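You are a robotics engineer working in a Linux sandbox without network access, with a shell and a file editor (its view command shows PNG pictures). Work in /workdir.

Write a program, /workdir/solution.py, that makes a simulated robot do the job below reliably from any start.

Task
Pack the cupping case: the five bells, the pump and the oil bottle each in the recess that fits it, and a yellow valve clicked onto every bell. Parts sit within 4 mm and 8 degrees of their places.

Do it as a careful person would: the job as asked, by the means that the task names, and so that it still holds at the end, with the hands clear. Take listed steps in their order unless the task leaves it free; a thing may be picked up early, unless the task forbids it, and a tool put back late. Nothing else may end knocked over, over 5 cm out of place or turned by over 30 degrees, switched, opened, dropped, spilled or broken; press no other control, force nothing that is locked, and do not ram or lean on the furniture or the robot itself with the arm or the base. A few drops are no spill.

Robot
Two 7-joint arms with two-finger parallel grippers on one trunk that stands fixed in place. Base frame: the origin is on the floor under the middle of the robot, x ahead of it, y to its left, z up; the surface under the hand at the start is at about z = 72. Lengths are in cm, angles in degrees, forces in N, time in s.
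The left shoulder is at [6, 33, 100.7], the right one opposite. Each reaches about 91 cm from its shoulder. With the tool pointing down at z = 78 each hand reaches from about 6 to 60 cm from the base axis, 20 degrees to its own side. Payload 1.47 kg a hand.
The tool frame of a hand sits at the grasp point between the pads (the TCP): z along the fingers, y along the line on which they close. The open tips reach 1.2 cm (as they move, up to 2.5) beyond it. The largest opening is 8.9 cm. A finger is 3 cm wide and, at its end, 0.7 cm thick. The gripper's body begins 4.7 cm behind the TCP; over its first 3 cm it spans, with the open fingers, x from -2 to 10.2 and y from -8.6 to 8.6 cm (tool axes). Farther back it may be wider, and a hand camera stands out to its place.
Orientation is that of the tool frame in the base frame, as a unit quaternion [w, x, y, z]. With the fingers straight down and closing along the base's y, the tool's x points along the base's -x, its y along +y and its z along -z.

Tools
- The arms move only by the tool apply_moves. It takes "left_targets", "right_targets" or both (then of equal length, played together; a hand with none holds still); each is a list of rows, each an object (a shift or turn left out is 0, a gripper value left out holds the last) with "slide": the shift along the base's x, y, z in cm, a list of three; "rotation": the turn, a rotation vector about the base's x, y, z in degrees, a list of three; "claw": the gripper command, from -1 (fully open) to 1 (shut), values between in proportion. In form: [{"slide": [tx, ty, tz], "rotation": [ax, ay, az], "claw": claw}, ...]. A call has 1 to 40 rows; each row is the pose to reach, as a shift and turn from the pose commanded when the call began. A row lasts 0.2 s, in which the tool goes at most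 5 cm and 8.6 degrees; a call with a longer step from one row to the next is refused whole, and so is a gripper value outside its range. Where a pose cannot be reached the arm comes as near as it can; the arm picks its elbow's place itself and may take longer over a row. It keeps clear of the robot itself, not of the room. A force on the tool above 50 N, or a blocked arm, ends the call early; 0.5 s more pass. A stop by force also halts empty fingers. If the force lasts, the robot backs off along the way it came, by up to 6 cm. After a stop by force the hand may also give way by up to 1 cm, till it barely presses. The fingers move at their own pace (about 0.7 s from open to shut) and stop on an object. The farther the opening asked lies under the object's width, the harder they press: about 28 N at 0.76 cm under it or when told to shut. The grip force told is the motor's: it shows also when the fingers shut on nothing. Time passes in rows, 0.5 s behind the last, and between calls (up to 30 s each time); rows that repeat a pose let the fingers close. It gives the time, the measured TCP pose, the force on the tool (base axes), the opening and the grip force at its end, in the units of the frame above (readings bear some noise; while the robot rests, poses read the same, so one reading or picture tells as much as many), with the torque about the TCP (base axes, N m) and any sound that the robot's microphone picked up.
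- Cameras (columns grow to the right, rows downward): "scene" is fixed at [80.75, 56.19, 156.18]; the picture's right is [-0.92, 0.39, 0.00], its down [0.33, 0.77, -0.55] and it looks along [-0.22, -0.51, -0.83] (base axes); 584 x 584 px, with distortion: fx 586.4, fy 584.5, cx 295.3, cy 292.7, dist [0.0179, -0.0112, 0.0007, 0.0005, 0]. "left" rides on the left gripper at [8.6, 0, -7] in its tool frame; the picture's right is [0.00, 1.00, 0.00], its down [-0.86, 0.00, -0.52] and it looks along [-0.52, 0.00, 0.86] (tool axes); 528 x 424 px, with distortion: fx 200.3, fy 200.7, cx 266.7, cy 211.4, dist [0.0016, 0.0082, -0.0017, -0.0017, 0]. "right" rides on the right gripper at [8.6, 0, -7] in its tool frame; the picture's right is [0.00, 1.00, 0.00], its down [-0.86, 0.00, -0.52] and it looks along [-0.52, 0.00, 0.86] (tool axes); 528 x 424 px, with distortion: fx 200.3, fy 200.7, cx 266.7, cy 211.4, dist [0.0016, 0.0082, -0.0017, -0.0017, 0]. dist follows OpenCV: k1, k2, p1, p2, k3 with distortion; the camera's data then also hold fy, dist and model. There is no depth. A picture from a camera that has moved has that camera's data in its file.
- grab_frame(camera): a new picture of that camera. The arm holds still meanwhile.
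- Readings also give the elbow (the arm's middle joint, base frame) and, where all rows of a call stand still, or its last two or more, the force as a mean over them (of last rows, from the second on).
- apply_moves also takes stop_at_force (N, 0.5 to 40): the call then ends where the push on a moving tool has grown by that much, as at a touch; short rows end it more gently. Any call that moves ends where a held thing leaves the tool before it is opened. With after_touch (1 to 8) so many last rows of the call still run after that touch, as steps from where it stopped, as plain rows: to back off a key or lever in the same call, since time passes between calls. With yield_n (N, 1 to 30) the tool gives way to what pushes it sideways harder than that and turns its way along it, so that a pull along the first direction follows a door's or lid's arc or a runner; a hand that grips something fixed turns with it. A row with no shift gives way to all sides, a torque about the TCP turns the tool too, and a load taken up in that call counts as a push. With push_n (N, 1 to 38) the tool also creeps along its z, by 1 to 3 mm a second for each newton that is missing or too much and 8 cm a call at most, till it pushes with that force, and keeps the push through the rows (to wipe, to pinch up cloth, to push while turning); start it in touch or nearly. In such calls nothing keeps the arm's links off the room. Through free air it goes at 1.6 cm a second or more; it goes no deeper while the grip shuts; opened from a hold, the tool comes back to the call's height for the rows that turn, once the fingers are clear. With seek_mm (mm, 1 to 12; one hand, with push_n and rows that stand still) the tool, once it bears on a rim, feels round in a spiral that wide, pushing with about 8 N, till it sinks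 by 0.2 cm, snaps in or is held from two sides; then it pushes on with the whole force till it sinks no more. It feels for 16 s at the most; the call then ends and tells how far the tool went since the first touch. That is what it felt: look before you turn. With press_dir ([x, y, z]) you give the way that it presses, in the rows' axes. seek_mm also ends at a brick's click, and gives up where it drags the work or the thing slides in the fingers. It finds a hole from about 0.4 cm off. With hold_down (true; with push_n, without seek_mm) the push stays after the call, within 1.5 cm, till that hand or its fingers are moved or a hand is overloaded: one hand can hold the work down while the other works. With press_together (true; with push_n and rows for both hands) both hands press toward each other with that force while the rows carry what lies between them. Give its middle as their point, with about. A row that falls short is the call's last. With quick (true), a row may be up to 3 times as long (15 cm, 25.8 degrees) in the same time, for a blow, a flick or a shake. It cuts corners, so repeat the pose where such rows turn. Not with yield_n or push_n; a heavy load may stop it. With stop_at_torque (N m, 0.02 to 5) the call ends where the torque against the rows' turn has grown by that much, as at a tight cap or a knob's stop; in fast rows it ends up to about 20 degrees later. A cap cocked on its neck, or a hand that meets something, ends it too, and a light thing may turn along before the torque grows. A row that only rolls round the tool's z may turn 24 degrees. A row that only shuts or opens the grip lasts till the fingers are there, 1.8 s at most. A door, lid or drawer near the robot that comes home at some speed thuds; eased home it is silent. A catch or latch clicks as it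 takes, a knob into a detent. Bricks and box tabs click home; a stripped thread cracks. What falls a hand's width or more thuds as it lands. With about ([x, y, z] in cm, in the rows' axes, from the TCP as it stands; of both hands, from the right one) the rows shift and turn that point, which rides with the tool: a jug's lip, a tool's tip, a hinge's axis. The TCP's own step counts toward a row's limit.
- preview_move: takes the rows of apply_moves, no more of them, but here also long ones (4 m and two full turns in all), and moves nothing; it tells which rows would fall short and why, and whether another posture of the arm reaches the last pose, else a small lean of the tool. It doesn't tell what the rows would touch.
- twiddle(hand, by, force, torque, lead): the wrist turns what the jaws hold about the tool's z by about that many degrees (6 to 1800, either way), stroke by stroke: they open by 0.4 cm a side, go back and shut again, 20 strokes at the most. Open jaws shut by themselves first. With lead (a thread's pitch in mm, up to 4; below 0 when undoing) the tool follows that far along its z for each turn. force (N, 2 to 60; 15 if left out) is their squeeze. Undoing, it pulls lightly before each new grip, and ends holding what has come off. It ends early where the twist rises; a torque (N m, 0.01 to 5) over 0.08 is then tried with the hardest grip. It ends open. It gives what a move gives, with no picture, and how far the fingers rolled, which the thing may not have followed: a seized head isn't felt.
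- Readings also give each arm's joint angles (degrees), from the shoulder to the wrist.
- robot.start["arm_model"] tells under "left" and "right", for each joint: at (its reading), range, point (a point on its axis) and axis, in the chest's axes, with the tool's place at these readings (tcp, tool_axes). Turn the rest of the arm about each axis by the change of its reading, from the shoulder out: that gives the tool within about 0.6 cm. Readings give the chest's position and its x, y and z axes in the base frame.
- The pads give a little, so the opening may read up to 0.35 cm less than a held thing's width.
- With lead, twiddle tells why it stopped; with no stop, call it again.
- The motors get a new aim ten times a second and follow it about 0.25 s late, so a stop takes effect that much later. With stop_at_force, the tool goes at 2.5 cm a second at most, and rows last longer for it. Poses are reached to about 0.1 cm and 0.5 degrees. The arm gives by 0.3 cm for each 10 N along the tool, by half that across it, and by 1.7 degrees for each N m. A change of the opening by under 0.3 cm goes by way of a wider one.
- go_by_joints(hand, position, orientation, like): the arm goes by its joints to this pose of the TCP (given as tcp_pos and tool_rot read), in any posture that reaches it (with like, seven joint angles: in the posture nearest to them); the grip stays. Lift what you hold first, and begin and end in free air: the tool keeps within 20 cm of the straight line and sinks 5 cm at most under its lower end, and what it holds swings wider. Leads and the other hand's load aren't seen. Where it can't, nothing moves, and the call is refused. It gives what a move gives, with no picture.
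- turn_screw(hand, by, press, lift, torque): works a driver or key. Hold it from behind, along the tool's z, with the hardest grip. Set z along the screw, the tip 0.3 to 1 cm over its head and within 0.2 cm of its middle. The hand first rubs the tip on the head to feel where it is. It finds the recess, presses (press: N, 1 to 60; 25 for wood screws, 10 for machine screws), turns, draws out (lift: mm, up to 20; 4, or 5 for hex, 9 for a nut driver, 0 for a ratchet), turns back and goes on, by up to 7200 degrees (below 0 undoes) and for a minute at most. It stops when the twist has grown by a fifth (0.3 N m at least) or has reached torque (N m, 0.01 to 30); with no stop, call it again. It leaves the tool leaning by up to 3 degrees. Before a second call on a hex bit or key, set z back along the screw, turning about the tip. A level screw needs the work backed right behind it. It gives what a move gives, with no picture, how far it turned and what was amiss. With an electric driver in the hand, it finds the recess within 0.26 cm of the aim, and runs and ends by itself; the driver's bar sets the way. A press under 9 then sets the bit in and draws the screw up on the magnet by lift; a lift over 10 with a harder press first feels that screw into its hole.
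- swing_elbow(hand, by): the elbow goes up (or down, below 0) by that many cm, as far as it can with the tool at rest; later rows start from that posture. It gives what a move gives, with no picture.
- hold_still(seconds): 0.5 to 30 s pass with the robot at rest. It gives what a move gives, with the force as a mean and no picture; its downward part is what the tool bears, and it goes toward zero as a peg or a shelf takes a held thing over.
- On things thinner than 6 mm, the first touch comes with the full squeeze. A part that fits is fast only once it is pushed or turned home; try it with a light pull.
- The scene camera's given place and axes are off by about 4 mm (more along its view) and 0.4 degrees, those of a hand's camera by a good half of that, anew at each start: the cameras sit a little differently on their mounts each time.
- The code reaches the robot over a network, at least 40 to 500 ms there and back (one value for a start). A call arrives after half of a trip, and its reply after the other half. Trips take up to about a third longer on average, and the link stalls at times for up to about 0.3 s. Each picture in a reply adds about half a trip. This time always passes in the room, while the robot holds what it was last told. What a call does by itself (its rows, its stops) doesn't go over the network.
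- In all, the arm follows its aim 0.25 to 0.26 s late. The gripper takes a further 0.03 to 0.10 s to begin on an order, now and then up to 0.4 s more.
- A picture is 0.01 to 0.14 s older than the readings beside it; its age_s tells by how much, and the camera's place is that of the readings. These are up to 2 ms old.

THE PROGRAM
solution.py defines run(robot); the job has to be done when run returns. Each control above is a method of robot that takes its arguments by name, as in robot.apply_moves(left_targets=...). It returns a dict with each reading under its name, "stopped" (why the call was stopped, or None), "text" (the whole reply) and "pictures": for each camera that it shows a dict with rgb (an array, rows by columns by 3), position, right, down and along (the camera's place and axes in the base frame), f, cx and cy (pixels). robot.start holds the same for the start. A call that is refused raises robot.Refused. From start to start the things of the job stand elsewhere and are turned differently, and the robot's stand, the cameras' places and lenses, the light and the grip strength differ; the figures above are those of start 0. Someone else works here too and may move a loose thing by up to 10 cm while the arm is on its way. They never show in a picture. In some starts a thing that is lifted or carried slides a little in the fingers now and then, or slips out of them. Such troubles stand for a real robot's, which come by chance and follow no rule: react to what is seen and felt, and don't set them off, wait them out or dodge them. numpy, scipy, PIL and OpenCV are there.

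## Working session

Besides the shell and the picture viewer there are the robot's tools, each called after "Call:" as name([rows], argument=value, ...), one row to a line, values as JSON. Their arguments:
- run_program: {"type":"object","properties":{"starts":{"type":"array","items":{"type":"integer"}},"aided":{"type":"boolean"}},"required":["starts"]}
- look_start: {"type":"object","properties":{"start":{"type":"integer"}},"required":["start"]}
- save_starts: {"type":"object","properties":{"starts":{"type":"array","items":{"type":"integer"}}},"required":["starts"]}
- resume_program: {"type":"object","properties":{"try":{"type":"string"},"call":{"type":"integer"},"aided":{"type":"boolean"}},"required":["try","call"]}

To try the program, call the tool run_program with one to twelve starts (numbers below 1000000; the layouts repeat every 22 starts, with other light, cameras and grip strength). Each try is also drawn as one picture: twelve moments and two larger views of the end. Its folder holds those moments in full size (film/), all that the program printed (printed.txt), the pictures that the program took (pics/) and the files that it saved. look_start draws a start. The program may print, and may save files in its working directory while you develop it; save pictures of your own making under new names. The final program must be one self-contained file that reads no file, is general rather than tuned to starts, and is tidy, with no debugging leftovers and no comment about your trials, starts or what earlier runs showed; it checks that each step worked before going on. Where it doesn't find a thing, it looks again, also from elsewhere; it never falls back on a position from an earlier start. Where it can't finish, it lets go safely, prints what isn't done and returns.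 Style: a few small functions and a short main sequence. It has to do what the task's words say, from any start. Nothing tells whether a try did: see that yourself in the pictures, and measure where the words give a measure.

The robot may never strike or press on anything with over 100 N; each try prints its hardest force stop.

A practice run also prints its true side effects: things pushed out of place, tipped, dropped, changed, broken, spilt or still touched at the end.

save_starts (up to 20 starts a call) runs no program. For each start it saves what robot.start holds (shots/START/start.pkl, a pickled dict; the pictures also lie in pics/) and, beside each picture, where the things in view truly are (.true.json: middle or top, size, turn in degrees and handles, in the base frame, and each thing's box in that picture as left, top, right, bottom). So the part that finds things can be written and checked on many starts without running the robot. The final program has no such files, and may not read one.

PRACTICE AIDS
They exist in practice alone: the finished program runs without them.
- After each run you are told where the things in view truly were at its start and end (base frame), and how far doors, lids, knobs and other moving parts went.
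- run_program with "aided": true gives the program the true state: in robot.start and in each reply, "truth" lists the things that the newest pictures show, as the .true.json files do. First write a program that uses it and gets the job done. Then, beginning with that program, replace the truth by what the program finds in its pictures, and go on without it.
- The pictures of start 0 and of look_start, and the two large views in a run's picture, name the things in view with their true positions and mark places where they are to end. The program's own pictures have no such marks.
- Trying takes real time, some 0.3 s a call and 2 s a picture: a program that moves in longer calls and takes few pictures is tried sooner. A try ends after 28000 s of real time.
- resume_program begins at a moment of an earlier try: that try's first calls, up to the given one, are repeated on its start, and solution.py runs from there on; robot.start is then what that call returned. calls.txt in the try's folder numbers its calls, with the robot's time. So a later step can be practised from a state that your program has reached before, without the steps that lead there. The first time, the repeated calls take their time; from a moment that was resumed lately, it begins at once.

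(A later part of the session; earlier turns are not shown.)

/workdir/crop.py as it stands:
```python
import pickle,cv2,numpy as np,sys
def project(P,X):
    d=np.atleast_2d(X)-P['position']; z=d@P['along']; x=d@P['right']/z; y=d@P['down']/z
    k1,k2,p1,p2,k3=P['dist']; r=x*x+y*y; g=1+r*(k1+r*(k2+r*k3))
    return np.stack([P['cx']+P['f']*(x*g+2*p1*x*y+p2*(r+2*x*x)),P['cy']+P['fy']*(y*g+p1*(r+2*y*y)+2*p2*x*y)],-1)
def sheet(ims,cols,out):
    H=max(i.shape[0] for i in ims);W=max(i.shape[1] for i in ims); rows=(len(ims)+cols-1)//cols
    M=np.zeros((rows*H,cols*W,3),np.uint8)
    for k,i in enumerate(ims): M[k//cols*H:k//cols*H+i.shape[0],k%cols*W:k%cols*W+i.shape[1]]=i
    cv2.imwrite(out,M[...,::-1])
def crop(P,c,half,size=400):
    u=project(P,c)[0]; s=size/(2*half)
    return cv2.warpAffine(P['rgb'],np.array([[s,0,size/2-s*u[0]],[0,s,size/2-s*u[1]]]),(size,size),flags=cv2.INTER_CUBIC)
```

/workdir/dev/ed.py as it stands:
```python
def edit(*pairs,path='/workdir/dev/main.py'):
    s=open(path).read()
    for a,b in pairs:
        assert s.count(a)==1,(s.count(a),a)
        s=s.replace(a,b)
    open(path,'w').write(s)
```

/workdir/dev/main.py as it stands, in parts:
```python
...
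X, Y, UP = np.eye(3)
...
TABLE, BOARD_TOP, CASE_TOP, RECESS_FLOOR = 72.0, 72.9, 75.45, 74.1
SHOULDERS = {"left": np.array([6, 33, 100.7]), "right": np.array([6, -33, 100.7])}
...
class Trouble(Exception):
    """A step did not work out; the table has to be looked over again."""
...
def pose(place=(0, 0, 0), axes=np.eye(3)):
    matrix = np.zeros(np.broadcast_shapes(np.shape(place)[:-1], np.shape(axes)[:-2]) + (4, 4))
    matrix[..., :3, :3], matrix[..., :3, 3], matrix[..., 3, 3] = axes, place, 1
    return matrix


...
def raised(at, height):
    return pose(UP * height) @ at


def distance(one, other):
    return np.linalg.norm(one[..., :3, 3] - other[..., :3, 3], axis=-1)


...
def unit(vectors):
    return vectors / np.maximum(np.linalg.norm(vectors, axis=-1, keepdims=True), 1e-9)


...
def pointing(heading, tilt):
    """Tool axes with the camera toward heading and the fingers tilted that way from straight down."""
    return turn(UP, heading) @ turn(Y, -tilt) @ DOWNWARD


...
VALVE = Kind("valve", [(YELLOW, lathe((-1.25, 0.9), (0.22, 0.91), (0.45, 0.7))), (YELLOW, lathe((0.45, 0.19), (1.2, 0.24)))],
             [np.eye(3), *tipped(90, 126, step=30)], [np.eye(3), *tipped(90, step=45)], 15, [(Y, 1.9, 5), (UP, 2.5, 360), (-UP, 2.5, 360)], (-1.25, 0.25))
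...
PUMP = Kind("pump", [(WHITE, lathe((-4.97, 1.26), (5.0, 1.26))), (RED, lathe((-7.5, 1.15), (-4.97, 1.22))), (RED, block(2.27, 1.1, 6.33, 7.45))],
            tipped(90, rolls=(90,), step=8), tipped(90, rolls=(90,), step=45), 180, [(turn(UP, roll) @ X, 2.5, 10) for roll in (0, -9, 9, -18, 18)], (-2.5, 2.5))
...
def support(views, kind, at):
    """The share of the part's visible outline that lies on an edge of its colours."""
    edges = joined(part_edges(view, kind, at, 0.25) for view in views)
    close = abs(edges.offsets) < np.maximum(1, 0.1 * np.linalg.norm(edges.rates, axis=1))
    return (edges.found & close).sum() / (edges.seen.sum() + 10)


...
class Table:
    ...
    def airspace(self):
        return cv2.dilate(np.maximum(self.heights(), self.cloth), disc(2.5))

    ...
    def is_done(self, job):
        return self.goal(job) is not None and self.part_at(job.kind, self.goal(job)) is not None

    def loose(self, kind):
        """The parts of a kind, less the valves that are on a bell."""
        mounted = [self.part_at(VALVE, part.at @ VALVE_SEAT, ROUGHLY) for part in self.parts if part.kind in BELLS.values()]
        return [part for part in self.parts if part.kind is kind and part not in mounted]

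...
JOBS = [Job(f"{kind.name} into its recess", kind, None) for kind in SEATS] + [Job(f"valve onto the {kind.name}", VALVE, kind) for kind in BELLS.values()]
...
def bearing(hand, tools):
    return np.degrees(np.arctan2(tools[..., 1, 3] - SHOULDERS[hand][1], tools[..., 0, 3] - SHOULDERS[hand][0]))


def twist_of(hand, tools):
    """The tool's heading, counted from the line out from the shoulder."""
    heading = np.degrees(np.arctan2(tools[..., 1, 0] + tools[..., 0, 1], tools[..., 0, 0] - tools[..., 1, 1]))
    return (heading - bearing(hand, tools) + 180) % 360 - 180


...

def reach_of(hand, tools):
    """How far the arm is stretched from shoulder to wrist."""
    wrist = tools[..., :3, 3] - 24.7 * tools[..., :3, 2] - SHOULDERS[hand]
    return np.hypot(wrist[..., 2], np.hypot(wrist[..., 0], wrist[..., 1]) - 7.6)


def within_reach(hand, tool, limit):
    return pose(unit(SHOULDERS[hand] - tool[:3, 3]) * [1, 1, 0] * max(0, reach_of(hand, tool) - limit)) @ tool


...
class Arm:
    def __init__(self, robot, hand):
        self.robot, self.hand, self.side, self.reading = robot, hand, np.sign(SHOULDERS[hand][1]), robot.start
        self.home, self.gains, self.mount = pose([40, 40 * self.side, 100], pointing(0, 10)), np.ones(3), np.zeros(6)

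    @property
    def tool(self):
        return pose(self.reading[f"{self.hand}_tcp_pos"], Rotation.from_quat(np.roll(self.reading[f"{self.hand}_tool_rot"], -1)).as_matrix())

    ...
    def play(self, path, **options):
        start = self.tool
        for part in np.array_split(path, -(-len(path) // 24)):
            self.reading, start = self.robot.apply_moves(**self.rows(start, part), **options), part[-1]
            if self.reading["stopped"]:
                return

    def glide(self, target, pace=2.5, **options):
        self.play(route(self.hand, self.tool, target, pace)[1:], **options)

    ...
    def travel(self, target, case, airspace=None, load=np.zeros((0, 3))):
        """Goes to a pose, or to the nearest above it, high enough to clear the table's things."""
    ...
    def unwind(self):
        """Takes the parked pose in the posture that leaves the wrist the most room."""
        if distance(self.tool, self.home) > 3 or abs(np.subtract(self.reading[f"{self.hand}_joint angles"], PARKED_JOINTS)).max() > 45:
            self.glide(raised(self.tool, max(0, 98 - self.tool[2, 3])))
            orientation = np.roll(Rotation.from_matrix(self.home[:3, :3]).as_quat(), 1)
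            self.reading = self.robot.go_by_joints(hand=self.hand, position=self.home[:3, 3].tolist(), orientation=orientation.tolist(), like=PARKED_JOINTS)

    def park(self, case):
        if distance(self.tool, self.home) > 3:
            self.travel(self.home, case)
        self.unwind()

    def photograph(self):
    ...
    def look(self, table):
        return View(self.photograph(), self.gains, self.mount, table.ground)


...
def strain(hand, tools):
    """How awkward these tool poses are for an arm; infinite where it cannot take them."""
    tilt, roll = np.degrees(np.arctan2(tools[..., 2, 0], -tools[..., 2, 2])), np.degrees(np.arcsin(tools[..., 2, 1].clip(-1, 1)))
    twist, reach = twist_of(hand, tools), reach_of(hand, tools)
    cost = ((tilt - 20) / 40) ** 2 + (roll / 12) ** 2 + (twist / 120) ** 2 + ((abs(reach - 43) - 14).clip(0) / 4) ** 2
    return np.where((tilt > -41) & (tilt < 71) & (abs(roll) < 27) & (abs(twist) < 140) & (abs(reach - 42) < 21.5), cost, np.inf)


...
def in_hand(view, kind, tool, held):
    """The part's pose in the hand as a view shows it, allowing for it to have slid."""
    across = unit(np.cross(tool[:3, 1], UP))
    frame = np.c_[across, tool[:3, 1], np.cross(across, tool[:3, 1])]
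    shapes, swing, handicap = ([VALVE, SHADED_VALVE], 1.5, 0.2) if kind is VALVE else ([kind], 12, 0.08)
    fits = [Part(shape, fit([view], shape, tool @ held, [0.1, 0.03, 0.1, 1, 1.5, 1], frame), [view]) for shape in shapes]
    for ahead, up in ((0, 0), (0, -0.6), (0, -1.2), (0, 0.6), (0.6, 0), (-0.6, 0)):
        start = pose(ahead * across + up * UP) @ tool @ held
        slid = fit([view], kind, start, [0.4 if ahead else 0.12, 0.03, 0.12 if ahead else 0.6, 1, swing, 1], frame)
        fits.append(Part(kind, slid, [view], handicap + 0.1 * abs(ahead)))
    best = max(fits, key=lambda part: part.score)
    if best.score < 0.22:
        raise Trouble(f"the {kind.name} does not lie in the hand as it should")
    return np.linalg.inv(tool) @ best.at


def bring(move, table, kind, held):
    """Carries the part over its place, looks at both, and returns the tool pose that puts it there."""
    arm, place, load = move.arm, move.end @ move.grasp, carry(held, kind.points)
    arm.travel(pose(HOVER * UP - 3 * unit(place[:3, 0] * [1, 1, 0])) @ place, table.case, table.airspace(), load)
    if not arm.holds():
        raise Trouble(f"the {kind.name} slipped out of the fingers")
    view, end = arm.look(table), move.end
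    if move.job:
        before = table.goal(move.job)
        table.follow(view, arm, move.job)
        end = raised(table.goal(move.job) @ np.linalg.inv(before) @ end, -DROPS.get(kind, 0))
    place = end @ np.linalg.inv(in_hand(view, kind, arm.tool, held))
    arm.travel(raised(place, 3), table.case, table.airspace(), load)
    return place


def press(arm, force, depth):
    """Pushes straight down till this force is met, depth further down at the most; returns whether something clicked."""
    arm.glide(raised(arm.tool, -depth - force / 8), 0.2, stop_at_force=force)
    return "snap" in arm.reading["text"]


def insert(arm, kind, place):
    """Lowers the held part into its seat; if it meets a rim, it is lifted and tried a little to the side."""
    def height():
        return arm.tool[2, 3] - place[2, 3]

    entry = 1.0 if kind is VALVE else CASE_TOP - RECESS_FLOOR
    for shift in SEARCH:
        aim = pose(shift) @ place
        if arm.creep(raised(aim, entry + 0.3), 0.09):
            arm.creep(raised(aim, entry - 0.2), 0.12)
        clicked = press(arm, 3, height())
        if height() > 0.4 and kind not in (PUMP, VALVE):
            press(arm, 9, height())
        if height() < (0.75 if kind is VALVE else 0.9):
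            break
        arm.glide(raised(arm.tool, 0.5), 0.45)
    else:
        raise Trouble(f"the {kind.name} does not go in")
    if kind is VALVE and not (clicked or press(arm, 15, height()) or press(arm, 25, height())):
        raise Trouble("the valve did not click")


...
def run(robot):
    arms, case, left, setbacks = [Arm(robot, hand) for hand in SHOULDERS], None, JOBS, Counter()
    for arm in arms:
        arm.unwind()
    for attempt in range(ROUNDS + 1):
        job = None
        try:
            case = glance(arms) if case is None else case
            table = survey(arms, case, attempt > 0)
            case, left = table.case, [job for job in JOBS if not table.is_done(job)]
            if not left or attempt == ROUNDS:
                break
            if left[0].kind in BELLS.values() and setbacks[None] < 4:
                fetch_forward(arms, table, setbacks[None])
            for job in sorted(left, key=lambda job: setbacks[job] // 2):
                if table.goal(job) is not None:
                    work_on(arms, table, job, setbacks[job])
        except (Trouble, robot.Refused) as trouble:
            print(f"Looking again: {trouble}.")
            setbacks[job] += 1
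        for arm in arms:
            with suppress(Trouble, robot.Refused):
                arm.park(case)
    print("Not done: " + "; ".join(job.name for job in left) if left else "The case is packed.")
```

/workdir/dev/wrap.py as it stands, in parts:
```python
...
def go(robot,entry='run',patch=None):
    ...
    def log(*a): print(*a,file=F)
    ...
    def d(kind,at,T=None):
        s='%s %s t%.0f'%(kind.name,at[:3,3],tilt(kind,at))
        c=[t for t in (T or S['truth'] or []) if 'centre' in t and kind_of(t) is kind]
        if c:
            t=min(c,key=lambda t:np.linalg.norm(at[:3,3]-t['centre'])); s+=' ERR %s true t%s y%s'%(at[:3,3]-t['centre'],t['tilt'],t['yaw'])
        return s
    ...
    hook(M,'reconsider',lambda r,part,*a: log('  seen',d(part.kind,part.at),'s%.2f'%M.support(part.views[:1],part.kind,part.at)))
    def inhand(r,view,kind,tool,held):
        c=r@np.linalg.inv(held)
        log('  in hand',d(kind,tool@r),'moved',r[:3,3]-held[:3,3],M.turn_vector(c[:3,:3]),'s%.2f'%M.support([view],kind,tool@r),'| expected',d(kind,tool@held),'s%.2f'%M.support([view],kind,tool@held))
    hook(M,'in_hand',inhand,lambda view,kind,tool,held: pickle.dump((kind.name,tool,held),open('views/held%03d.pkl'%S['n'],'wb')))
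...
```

View /tmp/a.png

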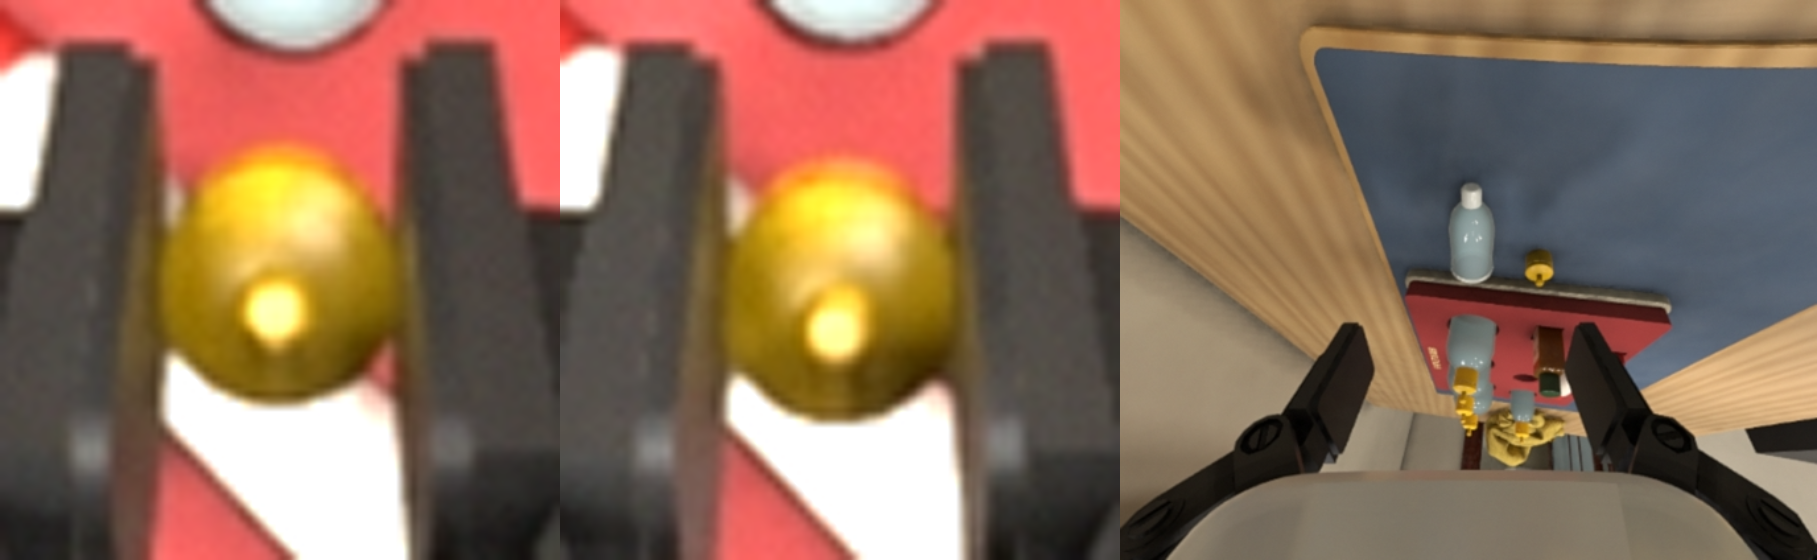

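```bash
cd /workdir; cat > solution.py <<'E'
import sys; sys.path.insert(0,'/workdir/dev')
import wrap
def run(robot): wrap.go(robot)
E
cp solution.py dev/dev_solution.py
```

```text
(no output)
```

Call:
run_program(starts=[44,66], aided=true)

```text
start 44: the program ran to its end; ended at 756 s after 378 calls; force stops 0; side effects: none; picture: runs/017_start44/film.png
truly, at the start (base frame, cm): largest cupping bell middle [70.7, -14.7, 76.1], turned -76.0 degrees; large cupping bell middle [49.6, 36.8, 75.7], turned -81.0 degrees; medium cupping bell middle [79.2, 36.9, 76.1], turned 83.0 degrees; small cupping bell middle [62.6, -10.4, 76.1], turned 40.0 degrees; smallest cupping bell middle [90.4, 16.5, 75.2], turned -107.0 degrees; cupping pump middle [52.0, 25.4, 74.1], turned 168.0 degrees; mugwort oil bottle middle [45.0, 4.9, 75.2], turned 153.0 degrees; cupping valve middle [71.3, 34.2, 74.1], turned 96.0 degrees; cupping valve middle [59.4, 5.4, 74.1], turned -87.0 degrees; cupping valve middle [55.9, -11.7, 74.1], turned 25.0 degrees; cupping valve middle [72.9, -6.3, 74.1], turned 168.0 degrees; cupping valve middle [47.8, -3.4, 73.2], turned 82.0 degrees; green t-shirt middle [63.9, -31.0, 74.6]; cupping work board middle [68.5, 11.0, 72.4], turned -90.0 degrees; cupping case middle [72.5, 11.0, 74.2], turned -90.0 degrees
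truly, at the end (base frame, cm): largest cupping bell middle [76.7, 19.9, 77.3], turned -57.0 degrees; large cupping bell middle [77.3, 10.4, 77.3], turned -35.0 degrees; medium cupping bell middle [77.3, 1.6, 77.3], turned 50.0 degrees; small cupping bell middle [69.5, 21.0, 77.3], turned 60.0 degrees; smallest cupping bell middle [70.4, 14.1, 77.3], turned -118.0 degrees; cupping pump middle [65.4, 10.5, 75.3], turned -91.0 degrees; mugwort oil bottle middle [70.7, 1.1, 77.3], turned 90.0 degrees; cupping valve middle [69.5, 20.9, 80.6], turned 77.0 degrees; cupping valve middle [77.3, 1.6, 80.7], turned -119.0 degrees; cupping valve middle [77.3, 10.4, 80.7], turned 54.0 degrees; cupping valve middle [70.4, 14.1, 80.6], turned 105.0 degrees; cupping valve middle [76.7, 19.9, 80.7], turned 109.0 degrees; green t-shirt middle [63.9, -31.0, 74.6]; yellow t-shirt middle [64.6, 55.4, 75.0]
truly, parts that move: flat batteries drawer slides from 0 (shut) to 90 (open) mm: 0 at the start, 0 to 0 on the way, 0 at the end; spare pegs drawer slides from 0 (shut) to 90 (open) mm: 0 at the start, 0 to 0 on the way, 0 at the end; rubber bands drawer slides from 0 (shut) to 90 (open) mm: 0 at the start, 0 to 0 on the way, 0 at the end; odds and ends drawer slides from 0 (shut) to 90 (open) mm: 0 at the start, 0 to 0 on the way, 0 at the end
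The case is packed.
pictures 64 calls 378 robot 756 s real 1275 s

start 66: the program ran to its end; ended at 729 s after 402 calls; force stops 0; side effects: none; picture: runs/017_start66/film.png
truly, at the start (base frame, cm): largest cupping bell middle [70.7, -14.7, 76.1], turned -76.0 degrees; large cupping bell middle [49.6, 36.8, 75.7], turned -81.0 degrees; medium cupping bell middle [79.2, 36.9, 76.1], turned 83.0 degrees; small cupping bell middle [62.6, -10.4, 76.1], turned 40.0 degrees; smallest cupping bell middle [90.4, 16.5, 75.2], turned -107.0 degrees; cupping pump middle [52.0, 25.4, 74.1], turned 168.0 degrees; mugwort oil bottle middle [45.0, 4.9, 75.2], turned 153.0 degrees; cupping valve middle [71.3, 34.2, 74.1], turned 96.0 degrees; cupping valve middle [59.4, 5.4, 74.1], turned -87.0 degrees; cupping valve middle [55.9, -11.7, 74.1], turned 25.0 degrees; cupping valve middle [72.9, -6.3, 74.1], turned 168.0 degrees; cupping valve middle [47.8, -3.4, 73.2], turned 82.0 degrees; green t-shirt middle [63.9, -31.0, 74.6]; cupping work board middle [68.5, 11.0, 72.4], turned -90.0 degrees; cupping case middle [72.5, 11.0, 74.2], turned -90.0 degrees
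truly, at the end (base frame, cm): largest cupping bell middle [76.8, 20.0, 77.3], turned -41.0 degrees; large cupping bell middle [77.4, 10.6, 77.3], turned -33.0 degrees; medium cupping bell middle [77.3, 1.6, 77.3], turned 49.0 degrees; small cupping bell middle [69.5, 21.0, 77.3], turned 71.0 degrees; smallest cupping bell middle [70.5, 14.1, 77.3], turned -90.0 degrees; cupping pump middle [65.3, 10.5, 75.3], turned -90.0 degrees; mugwort oil bottle middle [70.8, 1.1, 77.3], turned 89.0 degrees; cupping valve middle [77.4, 10.6, 80.7], turned 87.0 degrees; cupping valve middle [69.5, 21.0, 80.6], turned -96.0 degrees; cupping valve middle [77.3, 1.6, 80.7], turned 37.0 degrees; cupping valve middle [70.5, 14.1, 80.6], turned 116.0 degrees; cupping valve middle [76.8, 20.0, 80.7], turned 106.0 degrees; green t-shirt middle [63.9, -31.0, 74.6]; yellow t-shirt middle [64.6, 55.4, 75.0]
truly, parts that move: rubber bands drawer slides from 0 (shut) to 90 (open) mm: 0 at the start, 0 to 0 on the way, 0 at the end; odds and ends drawer slides from 0 (shut) to 90 (open) mm: 0 at the start, 0 to 0 on the way, 0 at the end
The case is packed.
pictures 65 calls 402 robot 729 s real 1266 s
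```

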